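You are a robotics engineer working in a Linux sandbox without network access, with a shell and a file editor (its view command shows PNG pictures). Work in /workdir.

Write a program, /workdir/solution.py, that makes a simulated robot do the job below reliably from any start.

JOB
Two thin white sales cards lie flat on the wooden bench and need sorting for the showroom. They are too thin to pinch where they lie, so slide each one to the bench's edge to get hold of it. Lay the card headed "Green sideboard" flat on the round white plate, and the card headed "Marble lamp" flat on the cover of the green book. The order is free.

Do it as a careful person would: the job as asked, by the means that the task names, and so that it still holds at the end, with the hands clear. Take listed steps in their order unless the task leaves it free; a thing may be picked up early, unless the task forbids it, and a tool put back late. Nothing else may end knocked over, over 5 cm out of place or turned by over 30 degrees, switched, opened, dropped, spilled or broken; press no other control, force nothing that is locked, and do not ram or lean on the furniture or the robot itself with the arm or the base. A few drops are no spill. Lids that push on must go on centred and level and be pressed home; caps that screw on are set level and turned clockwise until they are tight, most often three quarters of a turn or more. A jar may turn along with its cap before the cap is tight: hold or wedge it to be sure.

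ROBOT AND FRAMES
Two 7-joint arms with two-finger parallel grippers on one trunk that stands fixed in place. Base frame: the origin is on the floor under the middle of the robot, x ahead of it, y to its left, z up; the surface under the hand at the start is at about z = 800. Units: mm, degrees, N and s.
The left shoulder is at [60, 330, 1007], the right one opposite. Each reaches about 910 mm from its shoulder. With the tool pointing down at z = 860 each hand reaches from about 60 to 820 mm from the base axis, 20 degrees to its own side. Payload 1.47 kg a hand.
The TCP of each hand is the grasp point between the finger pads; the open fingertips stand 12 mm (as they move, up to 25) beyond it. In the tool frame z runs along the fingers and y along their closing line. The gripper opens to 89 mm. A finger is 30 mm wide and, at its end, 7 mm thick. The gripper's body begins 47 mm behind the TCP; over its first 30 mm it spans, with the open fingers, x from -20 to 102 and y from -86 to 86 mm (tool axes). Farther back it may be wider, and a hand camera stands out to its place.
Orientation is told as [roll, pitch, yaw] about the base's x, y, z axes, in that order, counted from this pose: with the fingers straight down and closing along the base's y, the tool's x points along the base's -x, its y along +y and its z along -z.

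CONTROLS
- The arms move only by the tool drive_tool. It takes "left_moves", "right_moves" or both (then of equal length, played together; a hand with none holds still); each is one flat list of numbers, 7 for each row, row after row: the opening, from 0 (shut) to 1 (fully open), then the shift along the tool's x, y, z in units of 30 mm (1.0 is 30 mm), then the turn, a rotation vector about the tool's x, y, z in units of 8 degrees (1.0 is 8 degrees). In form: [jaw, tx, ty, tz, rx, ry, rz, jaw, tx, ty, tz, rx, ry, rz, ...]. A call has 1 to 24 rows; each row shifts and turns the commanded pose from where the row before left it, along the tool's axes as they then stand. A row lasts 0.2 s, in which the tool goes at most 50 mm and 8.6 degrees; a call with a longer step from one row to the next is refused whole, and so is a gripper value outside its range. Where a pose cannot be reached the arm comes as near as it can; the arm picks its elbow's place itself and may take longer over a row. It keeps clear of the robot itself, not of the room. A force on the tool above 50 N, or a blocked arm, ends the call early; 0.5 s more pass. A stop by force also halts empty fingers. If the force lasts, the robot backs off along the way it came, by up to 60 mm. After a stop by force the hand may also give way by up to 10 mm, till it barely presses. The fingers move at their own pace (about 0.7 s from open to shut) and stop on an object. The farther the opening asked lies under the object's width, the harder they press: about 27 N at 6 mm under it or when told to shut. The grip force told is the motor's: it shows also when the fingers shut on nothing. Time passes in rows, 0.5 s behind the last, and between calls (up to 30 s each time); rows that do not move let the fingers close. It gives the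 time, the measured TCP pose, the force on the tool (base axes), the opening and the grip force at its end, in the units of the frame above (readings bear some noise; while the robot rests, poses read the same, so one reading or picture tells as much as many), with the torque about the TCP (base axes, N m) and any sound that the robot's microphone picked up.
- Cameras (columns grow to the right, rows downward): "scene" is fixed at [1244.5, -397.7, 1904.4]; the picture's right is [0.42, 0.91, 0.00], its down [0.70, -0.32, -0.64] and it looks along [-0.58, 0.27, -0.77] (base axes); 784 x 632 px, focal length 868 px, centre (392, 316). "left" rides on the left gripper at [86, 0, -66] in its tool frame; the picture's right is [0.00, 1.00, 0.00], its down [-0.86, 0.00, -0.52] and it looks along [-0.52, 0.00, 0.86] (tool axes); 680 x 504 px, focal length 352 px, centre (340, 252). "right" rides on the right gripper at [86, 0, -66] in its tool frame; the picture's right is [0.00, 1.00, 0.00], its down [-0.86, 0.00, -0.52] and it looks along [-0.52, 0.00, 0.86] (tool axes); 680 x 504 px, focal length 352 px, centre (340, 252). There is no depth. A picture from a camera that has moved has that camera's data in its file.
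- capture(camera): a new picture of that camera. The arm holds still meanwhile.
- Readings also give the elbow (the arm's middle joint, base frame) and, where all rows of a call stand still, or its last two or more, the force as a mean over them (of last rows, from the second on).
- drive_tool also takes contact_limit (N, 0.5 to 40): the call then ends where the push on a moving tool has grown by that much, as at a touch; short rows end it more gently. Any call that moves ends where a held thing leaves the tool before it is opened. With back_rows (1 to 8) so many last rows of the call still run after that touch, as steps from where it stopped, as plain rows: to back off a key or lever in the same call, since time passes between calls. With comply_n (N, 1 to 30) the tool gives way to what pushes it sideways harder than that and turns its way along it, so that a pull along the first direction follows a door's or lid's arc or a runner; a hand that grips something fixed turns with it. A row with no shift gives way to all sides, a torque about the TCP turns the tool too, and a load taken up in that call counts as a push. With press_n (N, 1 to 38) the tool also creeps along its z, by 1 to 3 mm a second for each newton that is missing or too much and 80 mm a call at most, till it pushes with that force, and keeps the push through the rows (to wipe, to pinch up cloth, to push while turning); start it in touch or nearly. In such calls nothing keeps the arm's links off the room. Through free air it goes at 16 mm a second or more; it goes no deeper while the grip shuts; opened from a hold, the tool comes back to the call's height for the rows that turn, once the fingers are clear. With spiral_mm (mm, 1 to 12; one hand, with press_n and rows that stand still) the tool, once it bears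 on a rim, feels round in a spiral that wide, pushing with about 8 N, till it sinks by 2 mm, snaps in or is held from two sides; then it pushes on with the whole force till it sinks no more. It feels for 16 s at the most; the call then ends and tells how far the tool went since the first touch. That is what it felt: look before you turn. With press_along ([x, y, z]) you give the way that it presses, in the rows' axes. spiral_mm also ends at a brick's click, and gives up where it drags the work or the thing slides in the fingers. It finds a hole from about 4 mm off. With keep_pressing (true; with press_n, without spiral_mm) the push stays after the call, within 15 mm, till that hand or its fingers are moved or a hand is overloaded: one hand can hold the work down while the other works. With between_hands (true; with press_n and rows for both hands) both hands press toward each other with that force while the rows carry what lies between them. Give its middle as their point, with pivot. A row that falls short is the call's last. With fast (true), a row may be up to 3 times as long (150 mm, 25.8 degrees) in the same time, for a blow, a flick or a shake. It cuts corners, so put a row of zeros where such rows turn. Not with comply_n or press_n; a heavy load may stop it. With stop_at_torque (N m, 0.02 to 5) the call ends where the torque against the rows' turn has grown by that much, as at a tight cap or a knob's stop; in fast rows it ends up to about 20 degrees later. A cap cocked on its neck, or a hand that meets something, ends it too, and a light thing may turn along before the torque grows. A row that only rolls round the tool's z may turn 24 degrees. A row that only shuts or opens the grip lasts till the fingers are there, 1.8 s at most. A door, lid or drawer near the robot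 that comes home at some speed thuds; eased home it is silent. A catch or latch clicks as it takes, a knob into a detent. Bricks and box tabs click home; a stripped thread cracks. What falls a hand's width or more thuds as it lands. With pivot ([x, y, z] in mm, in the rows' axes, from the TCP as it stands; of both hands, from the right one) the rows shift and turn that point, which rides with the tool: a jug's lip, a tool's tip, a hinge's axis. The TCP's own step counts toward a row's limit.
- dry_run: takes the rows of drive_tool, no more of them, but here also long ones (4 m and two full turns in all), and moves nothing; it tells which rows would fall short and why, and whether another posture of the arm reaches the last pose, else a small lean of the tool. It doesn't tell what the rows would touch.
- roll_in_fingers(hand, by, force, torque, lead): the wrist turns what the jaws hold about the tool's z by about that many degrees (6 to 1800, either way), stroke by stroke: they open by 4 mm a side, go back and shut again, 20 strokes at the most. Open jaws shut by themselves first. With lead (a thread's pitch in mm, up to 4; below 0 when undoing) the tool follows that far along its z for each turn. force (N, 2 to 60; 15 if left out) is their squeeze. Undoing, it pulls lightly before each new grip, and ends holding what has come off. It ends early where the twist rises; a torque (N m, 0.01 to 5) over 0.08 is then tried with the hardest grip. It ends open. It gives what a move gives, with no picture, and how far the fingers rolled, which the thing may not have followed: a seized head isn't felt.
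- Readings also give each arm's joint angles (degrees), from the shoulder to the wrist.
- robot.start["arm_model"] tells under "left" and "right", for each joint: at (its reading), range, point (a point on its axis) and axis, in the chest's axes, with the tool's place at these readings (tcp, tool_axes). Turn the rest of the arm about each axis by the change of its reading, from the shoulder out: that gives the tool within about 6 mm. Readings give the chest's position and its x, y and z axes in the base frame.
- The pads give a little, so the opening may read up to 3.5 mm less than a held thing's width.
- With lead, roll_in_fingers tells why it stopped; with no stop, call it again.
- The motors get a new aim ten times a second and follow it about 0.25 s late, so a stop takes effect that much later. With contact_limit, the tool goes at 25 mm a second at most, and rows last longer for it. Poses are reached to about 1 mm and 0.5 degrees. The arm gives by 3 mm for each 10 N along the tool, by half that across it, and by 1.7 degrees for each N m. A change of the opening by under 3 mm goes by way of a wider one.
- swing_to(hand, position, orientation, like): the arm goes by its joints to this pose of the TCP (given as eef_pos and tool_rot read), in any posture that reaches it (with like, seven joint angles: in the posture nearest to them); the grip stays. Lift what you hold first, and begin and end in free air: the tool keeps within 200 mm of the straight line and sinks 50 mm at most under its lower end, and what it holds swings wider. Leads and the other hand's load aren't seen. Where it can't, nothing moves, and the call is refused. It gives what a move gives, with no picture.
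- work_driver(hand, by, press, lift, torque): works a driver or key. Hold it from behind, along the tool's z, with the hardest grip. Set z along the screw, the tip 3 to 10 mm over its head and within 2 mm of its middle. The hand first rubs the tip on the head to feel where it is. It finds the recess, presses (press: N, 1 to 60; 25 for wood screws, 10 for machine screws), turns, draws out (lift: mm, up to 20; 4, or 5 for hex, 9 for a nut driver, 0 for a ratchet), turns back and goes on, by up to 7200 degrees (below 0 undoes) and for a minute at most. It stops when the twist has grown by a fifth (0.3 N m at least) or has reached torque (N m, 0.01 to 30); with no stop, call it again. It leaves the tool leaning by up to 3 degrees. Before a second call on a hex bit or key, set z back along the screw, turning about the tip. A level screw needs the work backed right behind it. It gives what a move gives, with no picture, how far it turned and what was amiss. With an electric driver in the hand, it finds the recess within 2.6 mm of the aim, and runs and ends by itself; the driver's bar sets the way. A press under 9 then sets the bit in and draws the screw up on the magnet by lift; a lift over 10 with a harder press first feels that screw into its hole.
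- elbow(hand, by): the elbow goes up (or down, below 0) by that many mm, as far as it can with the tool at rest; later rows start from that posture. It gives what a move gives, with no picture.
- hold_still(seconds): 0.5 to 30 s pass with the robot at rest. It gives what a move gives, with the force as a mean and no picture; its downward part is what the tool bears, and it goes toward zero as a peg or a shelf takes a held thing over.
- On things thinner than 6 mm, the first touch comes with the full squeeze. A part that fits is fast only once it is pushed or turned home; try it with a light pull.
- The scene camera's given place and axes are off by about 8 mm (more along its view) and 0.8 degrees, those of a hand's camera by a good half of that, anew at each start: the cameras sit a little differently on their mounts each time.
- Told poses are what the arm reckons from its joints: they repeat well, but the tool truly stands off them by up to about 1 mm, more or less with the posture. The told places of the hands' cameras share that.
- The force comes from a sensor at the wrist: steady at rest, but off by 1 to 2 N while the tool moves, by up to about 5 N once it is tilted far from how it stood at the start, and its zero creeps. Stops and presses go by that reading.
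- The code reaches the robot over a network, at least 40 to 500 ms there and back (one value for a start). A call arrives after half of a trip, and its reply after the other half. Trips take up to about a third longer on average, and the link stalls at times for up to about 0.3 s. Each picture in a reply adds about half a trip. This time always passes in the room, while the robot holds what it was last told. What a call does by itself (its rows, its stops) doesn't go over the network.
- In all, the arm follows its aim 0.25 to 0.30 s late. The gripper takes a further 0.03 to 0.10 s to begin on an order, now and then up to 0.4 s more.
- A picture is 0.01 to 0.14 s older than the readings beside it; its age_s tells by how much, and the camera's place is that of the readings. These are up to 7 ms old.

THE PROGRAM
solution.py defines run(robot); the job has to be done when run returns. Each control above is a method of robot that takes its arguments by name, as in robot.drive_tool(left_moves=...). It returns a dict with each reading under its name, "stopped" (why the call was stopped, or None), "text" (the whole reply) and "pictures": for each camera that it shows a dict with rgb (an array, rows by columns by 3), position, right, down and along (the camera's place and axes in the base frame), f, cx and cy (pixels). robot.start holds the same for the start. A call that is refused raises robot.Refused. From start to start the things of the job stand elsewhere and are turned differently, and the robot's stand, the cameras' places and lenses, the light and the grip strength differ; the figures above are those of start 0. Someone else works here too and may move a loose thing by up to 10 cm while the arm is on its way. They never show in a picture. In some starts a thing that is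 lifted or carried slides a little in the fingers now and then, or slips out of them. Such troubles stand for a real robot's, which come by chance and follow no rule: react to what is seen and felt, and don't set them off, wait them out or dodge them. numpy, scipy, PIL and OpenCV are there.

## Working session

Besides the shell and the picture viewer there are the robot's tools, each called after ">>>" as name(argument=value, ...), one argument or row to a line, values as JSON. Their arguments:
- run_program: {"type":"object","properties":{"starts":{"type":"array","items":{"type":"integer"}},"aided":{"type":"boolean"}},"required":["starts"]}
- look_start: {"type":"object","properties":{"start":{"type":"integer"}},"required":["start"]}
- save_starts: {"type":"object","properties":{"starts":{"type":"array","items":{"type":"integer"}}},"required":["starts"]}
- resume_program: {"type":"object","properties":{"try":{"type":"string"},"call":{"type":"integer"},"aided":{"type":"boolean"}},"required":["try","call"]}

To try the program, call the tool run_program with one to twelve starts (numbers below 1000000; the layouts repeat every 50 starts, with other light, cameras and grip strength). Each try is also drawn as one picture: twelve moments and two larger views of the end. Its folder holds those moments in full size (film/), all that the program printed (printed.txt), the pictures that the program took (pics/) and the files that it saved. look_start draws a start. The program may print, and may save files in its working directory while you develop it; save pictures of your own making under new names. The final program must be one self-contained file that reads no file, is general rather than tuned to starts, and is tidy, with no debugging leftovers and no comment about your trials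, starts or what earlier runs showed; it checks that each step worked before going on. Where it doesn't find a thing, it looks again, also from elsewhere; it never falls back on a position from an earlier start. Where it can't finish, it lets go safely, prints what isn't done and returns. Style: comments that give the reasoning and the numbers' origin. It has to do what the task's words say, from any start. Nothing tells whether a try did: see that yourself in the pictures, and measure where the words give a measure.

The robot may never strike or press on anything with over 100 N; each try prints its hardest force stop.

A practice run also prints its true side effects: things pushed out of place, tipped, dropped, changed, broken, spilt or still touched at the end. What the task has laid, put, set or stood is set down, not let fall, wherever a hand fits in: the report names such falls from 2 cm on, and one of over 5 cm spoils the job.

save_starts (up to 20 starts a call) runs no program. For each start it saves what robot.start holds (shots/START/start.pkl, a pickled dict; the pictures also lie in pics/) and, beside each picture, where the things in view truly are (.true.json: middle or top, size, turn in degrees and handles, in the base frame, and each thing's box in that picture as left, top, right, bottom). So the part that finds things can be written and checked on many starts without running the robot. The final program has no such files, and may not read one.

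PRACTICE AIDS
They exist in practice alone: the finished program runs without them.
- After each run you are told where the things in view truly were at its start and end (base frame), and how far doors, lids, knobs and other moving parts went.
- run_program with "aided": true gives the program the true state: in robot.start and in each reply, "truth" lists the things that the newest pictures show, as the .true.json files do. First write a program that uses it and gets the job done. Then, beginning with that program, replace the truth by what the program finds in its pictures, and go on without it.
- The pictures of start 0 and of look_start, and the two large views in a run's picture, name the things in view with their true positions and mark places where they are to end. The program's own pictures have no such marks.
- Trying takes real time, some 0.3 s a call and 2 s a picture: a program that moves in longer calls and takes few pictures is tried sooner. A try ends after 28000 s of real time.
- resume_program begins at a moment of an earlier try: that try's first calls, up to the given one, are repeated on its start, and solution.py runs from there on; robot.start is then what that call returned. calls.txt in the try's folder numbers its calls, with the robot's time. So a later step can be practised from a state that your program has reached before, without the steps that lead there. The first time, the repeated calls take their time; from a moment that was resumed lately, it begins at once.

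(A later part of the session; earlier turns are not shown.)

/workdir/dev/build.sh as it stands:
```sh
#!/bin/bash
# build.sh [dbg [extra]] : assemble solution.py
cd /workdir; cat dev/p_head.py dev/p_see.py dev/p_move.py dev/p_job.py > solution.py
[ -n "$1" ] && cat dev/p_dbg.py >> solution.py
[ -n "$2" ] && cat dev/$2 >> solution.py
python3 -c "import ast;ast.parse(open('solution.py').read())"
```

```bash
cd /workdir && sed -n 330,600p dev/p_job.py; cat dev/p_dbg.py; cat dev/x_drop.py; cat dev/ed.py; cat dev/story.py
```

```text
    # ------------------------------------------------------------ pinching

    def pinch(self, name, arm):
        """Takes a card that stands out over the edge and lifts it over the bench."""
        card, watcher = self.things[name], self.other(arm)
        inward = self.edge.axes[:, 0]
        inside = (card.at - self.edge.at) @ inward
        on_edge = np.append((card.at - inward * inside)[:2], self.bench + 1)
        axes = arm.jaws_level(PINCH_PITCH, yaw_of(inward))
        # The lower finger goes down 9 mm short of the card, counting a band 8 mm wider than itself.
        short = stands_out(card, -inward, FINGER_HALF_WIDTH + 8) - inside + 9
        ready = on_edge - inward * short - axes[:, 2] * TIP

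        watcher.park()
        if arm.pose.at[2] > 1000:
            arm.move(Pose(on_edge + inward * 25 + UP * 130, camera_on_top(90, 0)))
        arm.gap = PINCH_GAP
        arm.move(Pose(on_edge - inward * 30 + UP * 130, axes), Pose(ready + UP * 60, axes))
        watcher.go_to_see(on_edge + inward * 70, 330, 80)
        arm.move(Pose(ready, axes), step=20)
        seen = detect(watcher.view(), "card", [card], (110, 110), 0.6)
        if not seen or apart(seen[0].pose.at, card.at) > 7:
            raise Trouble(f'"{name}" is no longer at the edge')

        # The lower fingertip feels for the bench's front; the upper one passes over the card.
        if not arm.move(Pose(ready + inward * (short + 8), axes), step=4, touch=3):
            raise Trouble("the lower finger did not find the bench's front")
        felt = (arm.pose.at + axes[:, 2] * TIP - on_edge) @ inward
        if felt < -8:
            raise Trouble("the fingers met something short of the bench")
        # Level with the middle of the pads, the card is hardly levered when they shut.
        arm.move(Pose(ready + inward * (short + felt - 2) + UP * 2, axes))
        arm.set_gap(0.0)
        ahead, aside = (card.at + inward * felt - arm.pose.at) @ self.edge.axes[:, :2]
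        tilt = turn(self.edge.axes[:, 1] * PINCH_PITCH)
        flat = turn(UP * yaw_of(card.axes[:, 0]))
        arm.held = Pose((tilt @ self.edge.axes @ (ahead, aside, 0)) @ axes, axes.T @ tilt @ flat)
        # Up past the edge, then in over the bench at once, so that a card that slips does not fall to the floor.
        at = arm.pose.at
        arm.move(Pose(at + UP * 16, axes), Pose(at + UP * 52 + inward * 45, axes), step=12)
        self.check_hold(name, arm, watcher.view())

    def check_hold(self, name, arm, view):
        """Measures how the card sits in the fingers."""
        at, axes = arm.pose
        expected = Pose(at + axes @ arm.held.at, axes @ arm.held.axes)
        normal = arm.face_up(axes)
        for card in detect(view, "card", [expected], (130, 130), 0.5):
            if abs((card.pose.at - at) @ normal) < 9 and card.pose.axes[:, 2] @ normal > np.cos(np.radians(7)):
                # It lies in the pads' plane; only its place and turn within that plane are taken from the picture.
                middle = place(expected, view.on_plane(view.pixels(card.pose.at)[None], expected)[0])
                twist = yaw_of(card.pose.axes[:, 0] @ expected.axes)
                arm.held = Pose((middle - at) @ axes, arm.held.axes @ turn(UP * twist))
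                return
        lying = self.lying_cards(view, expected.at, 260)
        if name in lying:
            arm.held, self.things[name] = None, lying[name].pose
            raise Trouble(f'"{name}" is not in the fingers')
        raise Trouble(f'"{name}" cannot be seen in the fingers')

    # ------------------------------------------------------------ laying down

    def ground(self, kind, point):
        """The height of the surface at a point of the plate, the book or the bench."""
        if kind == "plate":
            # The plate's bottom is 6 mm high and flat out to 66 mm; from there it rises evenly to the rim.
            return self.bench + np.interp(apart(point, self.things[kind].at), (66, 96), (6, TOP[kind]))
        return self.bench + TOP.get(kind, 0.0)

    def laying(self, arm, kind, middle, yaw):
        """The tool's poses that lay the held card with its middle at a point: far end down, then the release."""
        rim = place(arm.held, CARD_RIM)
        far = rim[:, 2].max()
        near = rim[abs(rim[:, 0]) <= FINGER_HALF_WIDTH + 2, 2].min()  # the card's end that rests on the lower pad
        ahead = heading_to(yaw)
        height = self.bench + REST.get(kind, 0.0)
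        # On a level surface the card skids on by about 4 mm as it comes down; the plate's slope stops it.
        skid = 0.0 if kind == "plate" else 4.0
        far_end = (np.append(middle[:2], height) + ahead * (far - arm.held.at[2] - skid)
                   - arm.jaws_level(0, yaw)[:, 0] * arm.held.at[0])

        # As flat as it can be with the opened knuckle 4 mm clear of whatever is under it.
        for pitch in np.arange(14.0, RAMP_PITCH):
            axes = arm.jaws_level(pitch, yaw)
            down = Pose(far_end + UP - axes[:, 2] * far, axes)
            knuckle = down.at - axes[:, 2] * KNUCKLE[0] - arm.face_up(axes) * KNUCKLE[1]
            under = [TOP[k] for k in TOP if k == kind or outside_by(k, self.things[k], knuckle) < 45]
            if knuckle[2] > self.bench + max(under, default=0.0) + 4:
                break

        # The opened hand steepens and draws back so that the far end stays where it is while the near end
        # slides down the pad. The pad's lip is 5 mm over the fingertip's underside, which keeps 3 mm clear.
        axes = arm.jaws_level(RAMP_PITCH, yaw)
        length = far - near
        last = far_end - ahead * (length + 12)
        lip = max(self.ground(kind, last + axes[:, 0] * s * FINGER_HALF_WIDTH) for s in (-1, 1))
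        lip = max(lip, height) + 8 - height
        release = []
        for on_pad in (min(TIP - near, 18.0), -10.0):
            rise = lip + max(on_pad, 0) * np.sin(np.radians(RAMP_PITCH))
            near_end = far_end - ahead * (np.sqrt(length ** 2 - rise ** 2) - min(on_pad, 0)) + UP * rise
            release.append(Pose(near_end + axes[:, 2] * (max(on_pad, 0) - TIP) + arm.face_up(axes) * PINCH_GAP / 2, axes))
        return down, release

    def laying_yaws(self, arm, kind, middle):
        """The directions from which the hand may lay the card, the best first.

        Pointing 20 to 75 degrees outward of the line from its shoulder, the wrist neither straightens nor runs
        out of turn; beyond 45 degrees it would cross the other arm. On the book the card should lie lengthwise."""
        straight = arm.side * arm.bearing(middle)
        yaws = arm.side * np.arange(straight + 20, max(straight + 21, min(straight + 75, 46)), 3.0)

        def cost(yaw):
            awkward = abs(arm.side * yaw - straight - 35) / 10
            if kind != "book":
                return awkward
            card = Pose(middle, arm.jaws_level(0, yaw) @ arm.held.axes)
            return awkward + max(outside_by(kind, self.things[kind], corners(card)).max(), -22)

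        return sorted(yaws, key=cost)

    def hover(self, arm, kind, middle):
        """Carries the card to just above where it is to lie. Gives the direction chosen."""
        # Low, so that a card that slips has no way to fall: its far end, and with it the knuckle, passes 8 mm
        # over the tallest thing within 100 mm (a card's half diagonal and a margin) of the way.
        way = np.linspace(arm.pose.at, middle, 20)
        tallest = max((TOP[k] for k in TOP if outside_by(k, self.things[k], way).min() < 100), default=0.0)
        for yaw in self.laying_yaws(arm, kind, middle)[::2][:5]:
            down, release = self.laying(arm, kind, middle, yaw)
            over = Pose(down.at + UP * (tallest + 8 - REST.get(kind, 0.0)), down.axes)
            # The hand dips its fingers in the first 60 mm of the way, which lifts the knuckle.
            share = min(1.0, 60 / max(apart(arm.pose.at, over.at), 1.0))
            dipped = Pose(over.at + level(arm.pose.at - over.at) * (1 - share),
                          turn(UP * (yaw_of(arm.pose.axes[:, 2]) - yaw) * (1 - share)) @ over.axes)
            if arm.can_reach(dipped, over, down, *release):
                arm.move(dipped, over, step=30, turn_step=5)
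                return yaw
        raise Trouble(f"the {kind} is out of reach")

    def set_down(self, arm, kind, middle, yaw):
        down, release = self.laying(arm, kind, middle, yaw)
        arm.move(Pose(down.at + UP * max(8.0, arm.pose.at[2] - down.at[2] - 5), down.axes), step=15)
        arm.move(down, step=5, touch=4)
        arm.held = None
        arm.set_gap(PINCH_GAP)
        arm.move(*release, step=4, turn_step=3)
        away = release[-1].at - heading_to(yaw) * 20
        arm.move(Pose(away + UP * 20, release[-1].axes), Pose(away + UP * 80, release[-1].axes), step=15)

    def lay(self, name, arm):
        """Lays the held card on its plate or book, once a look from above shows both where they were thought."""
        kind, watcher = JOBS[name], self.other(arm)
        for _ in range(5):
            target = self.things[kind]
            # With its camera 460 mm up, the watching hand's fingers are above the working hand's wrist.
            watcher.go_to_see(self.plane(target.at, 0).at, 460, 110)
            yaw = self.hover(arm, kind, target.at)
            before = self.laying(arm, kind, target.at, yaw)[0]
            view = watcher.view()
            self.check_hold(name, arm, view)
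            target = self.find_place(view, kind, target.at, 260, 0.4)
            if not target:
                raise Trouble(f"the {kind} cannot be seen under the card")
            self.things[kind] = target
            if apart(self.laying(arm, kind, target.at, yaw)[0].at, before.at) < 12:
                watcher.park()  # the working wrist is about to rise toward it
                self.set_down(arm, kind, target.at, yaw)
                return
        raise Trouble(f'"{name}" and the {kind} do not stay in line')

    # ------------------------------------------------------------ the whole

    def withdraw(self):
        """Gets both hands clear from wherever they are; a card that is still held is set down on the bench."""
        for arm in sorted((self.left, self.right), key=lambda a: a.pose.at[2]):
            if arm.held and arm.pose.at[2] > self.bench + 15:
                self.other(arm).park()
                middle = self.free_place(self.carrying, self.edge.at * [1, 0, 1] + (130, 150 * arm.side, 0),
                                         arm.jaws_level(0, 0) @ arm.held.axes)
                self.set_down(arm, "bench", middle, self.hover(arm, "bench", middle))
                self.things[self.carrying] = Pose(middle, np.eye(3))
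            at, axes = arm.pose
            if at[2] < self.bench + 120:
                if abs(axes[2, 2]) < 0.8:
                    # A card may be between the fingers or rest on the lower one: draw back before rising.
                    arm.held, arm.gap = None, PINCH_GAP
                    arm.drive(arm.rows([Pose(at - axes[:, 2] * 5, axes)], 2, 8)
                              + arm.rows([Pose(at - axes[:, 2] * 45, axes)], 10, 8))
                arm.lift(self.bench + 130 - arm.pose.at[2])
        for arm in sorted((self.left, self.right), key=lambda a: -a.pose.at[2]):
            arm.park()

    def set_right(self, name):
        """For a card that has slipped onto the plate or the book, or was laid off the middle."""
        card = self.things[name]
        kind = min(TOP, key=lambda kind: outside_by(kind, self.things[kind], card.at))
        sticks_up = corners(card)[:, 2].max() > self.bench + TOP[kind] + 7
        if tilt_of(card) > 7 and (sticks_up or outside_by(kind, self.things[kind], card.at) > 0):
            self.push(name, kind)
        elif kind == JOBS[name] and outside_by(kind, self.things[kind], card.at) < 0:
            self.nudges[name] += 1
            self.slide_to(name, self.things[kind].at, 4)
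        else:
            self.slide_to(name, self.free_place(name, card.at, card.axes), 10)

    def advance(self, names):
        """Does the next thing that one of these cards needs."""
        routes = {name: self.route(name) if self.lies_on_bench(name) else (0.0,) for name in names}
        if not any(routes.values()):
            raise Trouble("no card has a free way to the edge")
        # The card with the shorter way goes first; one that has had three turns lets the other one go.
        name = min(filter(routes.get, names), key=lambda name: (self.attempts[name] // 3, routes[name][0]))
        self.attempts[name] += 1
        if not self.lies_on_bench(name):
            self.set_right(name)
            return
        self.carrying, self.nudges[name] = name, 0
        self.slide_to_edge(name, *routes[name][1:])
        arm = self.carrier(name)
        self.pinch(name, arm)
        try:
            self.lay(name, arm)
        finally:
            at, axes = arm.pose
            self.things[name] = Pose(at + level(axes[:, 2]) * 60, np.eye(3))  # where to look for it first

    def work(self):
        """Looks, does one step and looks again, till both cards are seen in place or it has to give up."""
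        troubles = 0
        for turns_left in reversed(range(24)):
            try:
                self.withdraw()
                self.survey()
                flat = [self.things[name] for name in JOBS if name in self.things and self.lies_on_bench(name)]
                if flat and len(self.calibrated) < 2:
                    for arm in (self.left, self.right):
                        if arm not in self.calibrated:
                            self.calibrate(arm, flat)
                    self.survey()
                seen = [name for name in JOBS if name in self.things]
                self.laid = set(filter(self.is_laid, seen))
                to_do = [name for name in seen if name not in self.laid]
                if len(self.laid) == len(JOBS) or not turns_left:
                    return
                if not to_do:
                    troubles += 2  # the whole bench has just been searched; a few more times are enough
                    raise Trouble("not found: " + ", ".join(f'"{name}"' for name in JOBS if name not in seen))
                self.advance(to_do)
            except (Trouble, self.robot.Refused) as trouble:
                print("Looking again:", trouble)
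                troubles += 1
                if troubles >= 12:
                    return


def run(robot):
    job = Job(robot)
    job.work()
    try:
        job.withdraw()
    except (Trouble, robot.Refused) as trouble:
        print("The hands could not be parked:", trouble)
    for name, kind in JOBS.items():
        print(f'"{name}" lies on the {kind}.' if name in job.laid else f'NOT DONE: "{name}" was not seen on the {kind}.')


# ================= development logging (not part of the final program)
import pickle as _pk, functools as _ft
np.set_printoptions(precision=1, suppress=True)
_NM={'Green sideboard':'sideboard sales card','Marble lamp':'lamp sales card','book':'dark linen book','plate':'side plate'}
_T={}; _LOG=[]
class _Spy:
    def __init__(s,r): s._r=r; s.start=r.start; s.Refused=r.Refused; s.n=0
    def __getattr__(s,k):
        f=getattr(s._r,k)
        def g(**kw):
            s.n+=1
            r=f(**kw)
            for t in r.get('truth') or []: _T[t['name']]=t
            if k=='capture': _LOG.append((s.n,kw['camera'],dict(_T),{a.name:a.mount.copy() for a in (_J[0].left,_J[0].right)}))
            elif k=='dry_run':
                if 'every row' not in r['text']: print(f'    [{s.n}] dry:',r['text'][:170])
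            else:
                h=kw.get('hand') or ('left' if 'left_moves' in kw else 'right')
                print(f"    [{s.n}] t={r['time_s']} {k[:5]} {h[0]} {r[h+'_eef_pos']} F={r[h+'_wrist_force']} w={r[h+'_width']} q={np.round(r[h+'_joint angles']).astype(int).tolist()} el={np.round(r[h+'_elbow']).astype(int).tolist()} {(r['stopped'] or '')[:100]}")
            return r
        return g
def _cmp(name,pose):
    t=_T.get(_NM[name]); y=yaw_of(pose.axes[:,0])
    if not t: return f"{name[:5]} {pose.at} y{y:.0f} t{tilt_of(pose):.1f}"
    c=np.array(t['centre']); c[2]=t['foot_top_z'][1] if name in TOP else c[2]
    return f"{name[:5]} {pose.at} err {pose.at-c}"+('' if name=='plate' else f" yerr {(y-t['yaw']+90)%180-90:.1f} tilt {tilt_of(pose):.1f}/{t['tilt']}")
_J=[]
def _wrap(name,after):
    f=getattr(Job,name)
    @_ft.wraps(f)
    def g(self,*a,**k):
        print(f'> {name}',*[x if isinstance(x,(str,int,float)) else getattr(x,'name','') for x in a])
        r=f(self,*a,**k)
        if after: print('= '+name,after(self,a,r))
        return r
    setattr(Job,name,g)
_wrap('survey',lambda s,a,r:' | '.join(_cmp(k,v) for k,v in s.things.items())+f' | edge {s.edge.at} {yaw_of(s.edge.axes[:,0]):.1f}')
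_wrap('calibrate',lambda s,a,r:f'{a[0].mount.round(2).tolist()} bench {s.bench:.1f}')
_wrap('slide',lambda s,a,r:_cmp(a[0],s.things[a[0]])+f' edge {s.edge.at}')
_wrap('check_hold',lambda s,a,r:f'held {a[1].held.at} '+_cmp(a[0],Pose(a[1].pose.at+a[1].pose.axes@a[1].held.at,a[1].pose.axes@a[1].held.axes)))
_wrap('hover',lambda s,a,r:f'yaw {r:.0f}')
_wrap('set_down',lambda s,a,r:_cmp(a[1],s.things[a[1]]) if a[1] in TOP else '')
_wrap('pinch',None); _wrap('push',None); _wrap('set_right',None); _wrap('withdraw',None)
_init=Job.__init__
def _i(self,r): _J.append(self); _init(self,r)
Job.__init__=_i
_run=run
def run(robot):
    try: _run(_Spy(robot))
    finally: _pk.dump(_LOG,open('log.pkl','wb'))
    print('\n'.join([' '*100]*22))


# fault injection: the first carry of each card lets go of it where its middle is so many mm outside the target
_done=set(); _hv=Job.hover; _mv=Arm.move; _ctx={}
def _hover(self,arm,kind,middle):
    _ctx.update(job=self,kind=kind); return _hv(self,arm,kind,middle)
Job.hover=_hover
def _move(self,*goals,**k):
    if self.held and k.get('turn_step')==5 and len(goals)==2 and self.name not in _done and _ctx['kind'] in TOP:
        _done.add(self.name)
        key=int(abs(self.robot.start['left_eef_pos'][0]*10+self.robot.start['right_eef_pos'][1]*10))
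        want=_OPTIONS[(key+(self.name=='left')*3)%len(_OPTIONS)]
        a,b=goals; kind=_ctx['kind']; best=None
        for f in np.linspace(0,1,100):
            at=a.at+(b.at-a.at)*f; e=abs(outside_by(kind,_ctx['job'].things[kind],at+b.axes@self.held.at)-want)
            if best is None or e<best[0]: best=(e,at)
        goal=Pose(best[1],b.axes)
        _mv(self,a,goal,**k)
        self.gap=30.0; at,axes=self.pose
        self.drive([[30/FULL_GAP]+[0.0]*6]*2+self.rows([Pose(at-axes[:,2]*60,axes)],45,8)); self.set_gap(0.0); self.held=None
        print('Looking INJECTED drop',self.name,want)
        raise Trouble('the card slipped out of the fingers')
    return _mv(self,*goals,**k)
Arm.move=_move
_OPTIONS=[-25,-8,5,15,28,42,-45]
H,S,M,J,D=['dev/p_%s.py'%n for n in ('head','see','move','job','dbg')]
def sub(p,a,b):
    s=open(p).read(); assert s.count(a)==1,(p,a,s.count(a)); open(p,'w').write(s.replace(a,b))
def between(p,a,b,new):
    s=open(p).read(); assert s.count(a)==1,(p,a,s.count(a)); i=s.index(a); j=s.index(b,i); open(p,'w').write(s[:i]+new+s[j:])
import sys,re
for run in sys.argv[1:]:
    print('==',run)
    for l in open(run+'/printed.txt'):
        if l.startswith('    [') or not l.strip() or l.startswith(('> withdraw','> survey','> check','> calib','= calib','= hover','> hover','= set_down','> pinch','= check')): continue
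        if l.startswith('= survey'):
            parts=[re.sub(r' +',' ',p) for p in l[9:].split('|')[:-1]]
            l='   S '+' | '.join(re.sub(r' yerr \S+','',p).strip() for p in sorted(parts,key=str.strip))
        print(l.rstrip()[:250])
```

```bash
cd /workdir && dev/build.sh && wc -l solution.py && tail -5 solution.py
```

```text
1132 solution.py
        job.withdraw()
    except (Trouble, robot.Refused) as trouble:
        print("The hands could not be parked:", trouble)
    for name, kind in JOBS.items():
        print(f'"{name}" lies on the {kind}.' if name in job.laid else f'NOT DONE: "{name}" was not seen on the {kind}.')
```

>>> run_program(
  starts=[17,66,68,115],
)

```text
start 17: the program ran to its end; ended at 288 s after 153 calls; force stops 0; side effects: none; picture: runs/026_start17/film.png
truly, at the start (base frame, mm): sideboard sales card middle [416.0, 231.0, 800.0], turned 38.0 degrees; side plate middle [635.0, 234.0, 810.0], turned -88.0 degrees; lamp sales card middle [379.0, -197.0, 800.0], turned 6.0 degrees; dark linen book middle [605.0, -98.0, 814.0], turned -41.0 degrees; kitchen scale tare button middle [629.0, -415.0, 819.0], slid to -0.0 (shut 0.0, open 2.0); kitchen scale middle [715.0, -360.0, 809.0], turned -90.0 degrees; right cabinet door middle [856.0, -65.0, 1000.0], turned to 0.0 degrees (shut 0.0, open 100.0)
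truly, at the end (base frame, mm): sideboard sales card middle [634.0, 233.0, 810.0], turned 64.0 degrees; side plate middle [635.0, 234.0, 810.0], turned -88.0 degrees; lamp sales card middle [607.0, -98.0, 828.0], turned -35.0 degrees; dark linen book middle [605.0, -98.0, 814.0], turned -41.0 degrees; kitchen scale tare button middle [629.0, -415.0, 819.0], slid to -0.0 (shut 0.0, open 2.0); glass candle holder middle [660.0, -540.0, 865.0], turned -90.0 degrees
truly, parts that move: kitchen scale tare button slides from 0 (shut) to 2 (open) mm: -0 at the start, -0 to -0 on the way, -0 at the end; right cabinet door turns from 0 (shut) to 100 (open) degrees: 0 at the start, 0 to 0 on the way, 0 at the end; left cabinet door turns from 0 (shut) to 100 (open) degrees: 0 at the start, 0 to 0 on the way, 0 at the end; ink pad lid turns from 0 (shut) to 175 (open) degrees: -0 at the start, -0 to -0 on the way, -0 at the end
"Green sideboard" lies on the plate.
"Marble lamp" lies on the book.

start 66: the program ran to its end; ended at 277 s after 184 calls; force stops 0; side effects: none; picture: runs/026_start66/film.png
truly, at the start (base frame, mm): sideboard sales card middle [397.0, 174.0, 800.0], turned 122.0 degrees; side plate middle [716.0, 196.0, 810.0], turned 113.0 degrees; lamp sales card middle [355.0, -160.0, 800.0], turned 87.0 degrees; dark linen book middle [571.0, -76.0, 814.0], turned 165.0 degrees; kitchen scale tare button middle [629.0, -465.0, 819.0], slid to -0.0 (shut 0.0, open 2.0); right cabinet door middle [856.0, -115.0, 1000.0], turned to 0.0 degrees (shut 0.0, open 100.0); kitchen scale middle [715.0, -410.0, 809.0], turned -90.0 degrees
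truly, at the end (base frame, mm): sideboard sales card middle [713.0, 200.0, 809.0], turned 141.0 degrees; side plate middle [716.0, 196.0, 810.0], turned 113.0 degrees; lamp sales card middle [572.0, -78.0, 828.0], turned 78.0 degrees; dark linen book middle [571.0, -76.0, 814.0], turned 165.0 degrees; kitchen scale tare button middle [629.0, -465.0, 819.0], slid to -0.0 (shut 0.0, open 2.0)
truly, parts that move: kitchen scale tare button slides from 0 (shut) to 2 (open) mm: -0 at the start, -0 to -0 on the way, -0 at the end; right cabinet door turns from 0 (shut) to 100 (open) degrees: 0 at the start, 0 to 0 on the way, 0 at the end; left cabinet door turns from 0 (shut) to 100 (open) degrees: 0 at the start, 0 to 0 on the way, 0 at the end; ink pad lid turns from 0 (shut) to 175 (open) degrees: -0 at the start, -0 to -0 on the way, -0 at the end
"Green sideboard" lies on the plate.
"Marble lamp" lies on the book.

start 68: the program ran to its end; ended at 447 s after 278 calls; force stops 0; side effects: none; picture: runs/026_start68/film.png
truly, at the start (base frame, mm): sideboard sales card middle [460.0, 153.0, 800.0], turned -143.0 degrees; side plate middle [691.0, 88.0, 810.0], turned 19.0 degrees; lamp sales card middle [321.0, -186.0, 800.0], turned -136.0 degrees; dark linen book middle [571.0, -227.0, 814.0], turned -53.0 degrees; left cabinet door middle [806.0, 65.0, 1000.0], turned to 0.0 degrees (shut 0.0, open 100.0); ink pad lid middle [748.0, 304.0, 814.0], turned to -0.0 degrees (shut 0.0, open 175.0); kitchen scale tare button middle [579.0, -515.0, 819.0], slid to -0.0 (shut 0.0, open 2.0); ink pad middle [749.0, 304.0, 806.0], turned -90.0 degrees; right cabinet door middle [806.0, -165.0, 1000.0], turned to 0.0 degrees (shut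 0.0, open 100.0); kitchen scale middle [665.0, -460.0, 809.0], turned -90.0 degrees
truly, at the end (base frame, mm): sideboard sales card middle [690.0, 87.0, 810.0], turned -130.0 degrees; side plate middle [691.0, 88.0, 810.0], turned 19.0 degrees; lamp sales card middle [572.0, -227.0, 828.0], turned -138.0 degrees; dark linen book middle [571.0, -227.0, 814.0], turned -53.0 degrees; kitchen scale tare button middle [579.0, -515.0, 819.0], slid to -0.0 (shut 0.0, open 2.0); kitchen scale middle [665.0, -460.0, 809.0], turned -90.0 degrees
truly, parts that move: left cabinet door turns from 0 (shut) to 100 (open) degrees: 0 at the start, 0 to 0 on the way, 0 at the end; ink pad lid turns from 0 (shut) to 175 (open) degrees: -0 at the start, -0 to -0 on the way, -0 at the end; kitchen scale tare button slides from 0 (shut) to 2 (open) mm: -0 at the start, -0 to -0 on the way, -0 at the end; right cabinet door turns from 0 (shut) to 100 (open) degrees: 0 at the start, 0 to 0 on the way, 0 at the end
Looking again: "Marble lamp" is not under the fingertips
"Green sideboard" lies on the plate.
"Marble lamp" lies on the book.

start 115: the program ran to its end; ended at 412 s after 196 calls; force stops 0; side effects: none; picture: runs/026_start115/film.png
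truly, at the start (base frame, mm): sideboard sales card middle [525.0, 115.0, 800.0], turned -179.0 degrees; side plate middle [726.0, 224.0, 810.0], turned 0.0 degrees; lamp sales card middle [457.0, -140.0, 800.0], turned -49.0 degrees; dark linen book middle [676.0, -191.0, 814.0], turned 68.0 degrees; kitchen scale tare button middle [629.0, -465.0, 819.0], slid to -0.0 (shut 0.0, open 2.0); left cabinet door middle [856.0, 114.0, 1000.0], turned to 0.0 degrees (shut 0.0, open 100.0); kitchen scale middle [715.0, -410.0, 809.0], turned -90.0 degrees
truly, at the end (base frame, mm): sideboard sales card middle [725.0, 223.0, 809.0], turned -156.0 degrees; side plate middle [726.0, 224.0, 810.0], turned 0.0 degrees; lamp sales card middle [684.0, -183.0, 828.0], turned -100.0 degrees; dark linen book middle [676.0, -191.0, 814.0], turned 68.0 degrees; kitchen scale tare button middle [629.0, -465.0, 819.0], slid to -0.0 (shut 0.0, open 2.0)
truly, parts that move: kitchen scale tare button slides from 0 (shut) to 2 (open) mm: -0 at the start, -0 to -0 on the way, -0 at the end; left cabinet door turns from 0 (shut) to 100 (open) degrees: 0 at the start, 0 to 0 on the way, 0 at the end; ink pad lid turns from 0 (shut) to 175 (open) degrees: -0 at the start, -0 to -0 on the way, -0 at the end; right cabinet door turns from 0 (shut) to 100 (open) degrees: 0 at the start, 0 to 0 on the way, 0 at the end
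Looking again: "Green sideboard" is not under the fingertips
"Green sideboard" lies on the plate.
"Marble lamp" lies on the book.
```

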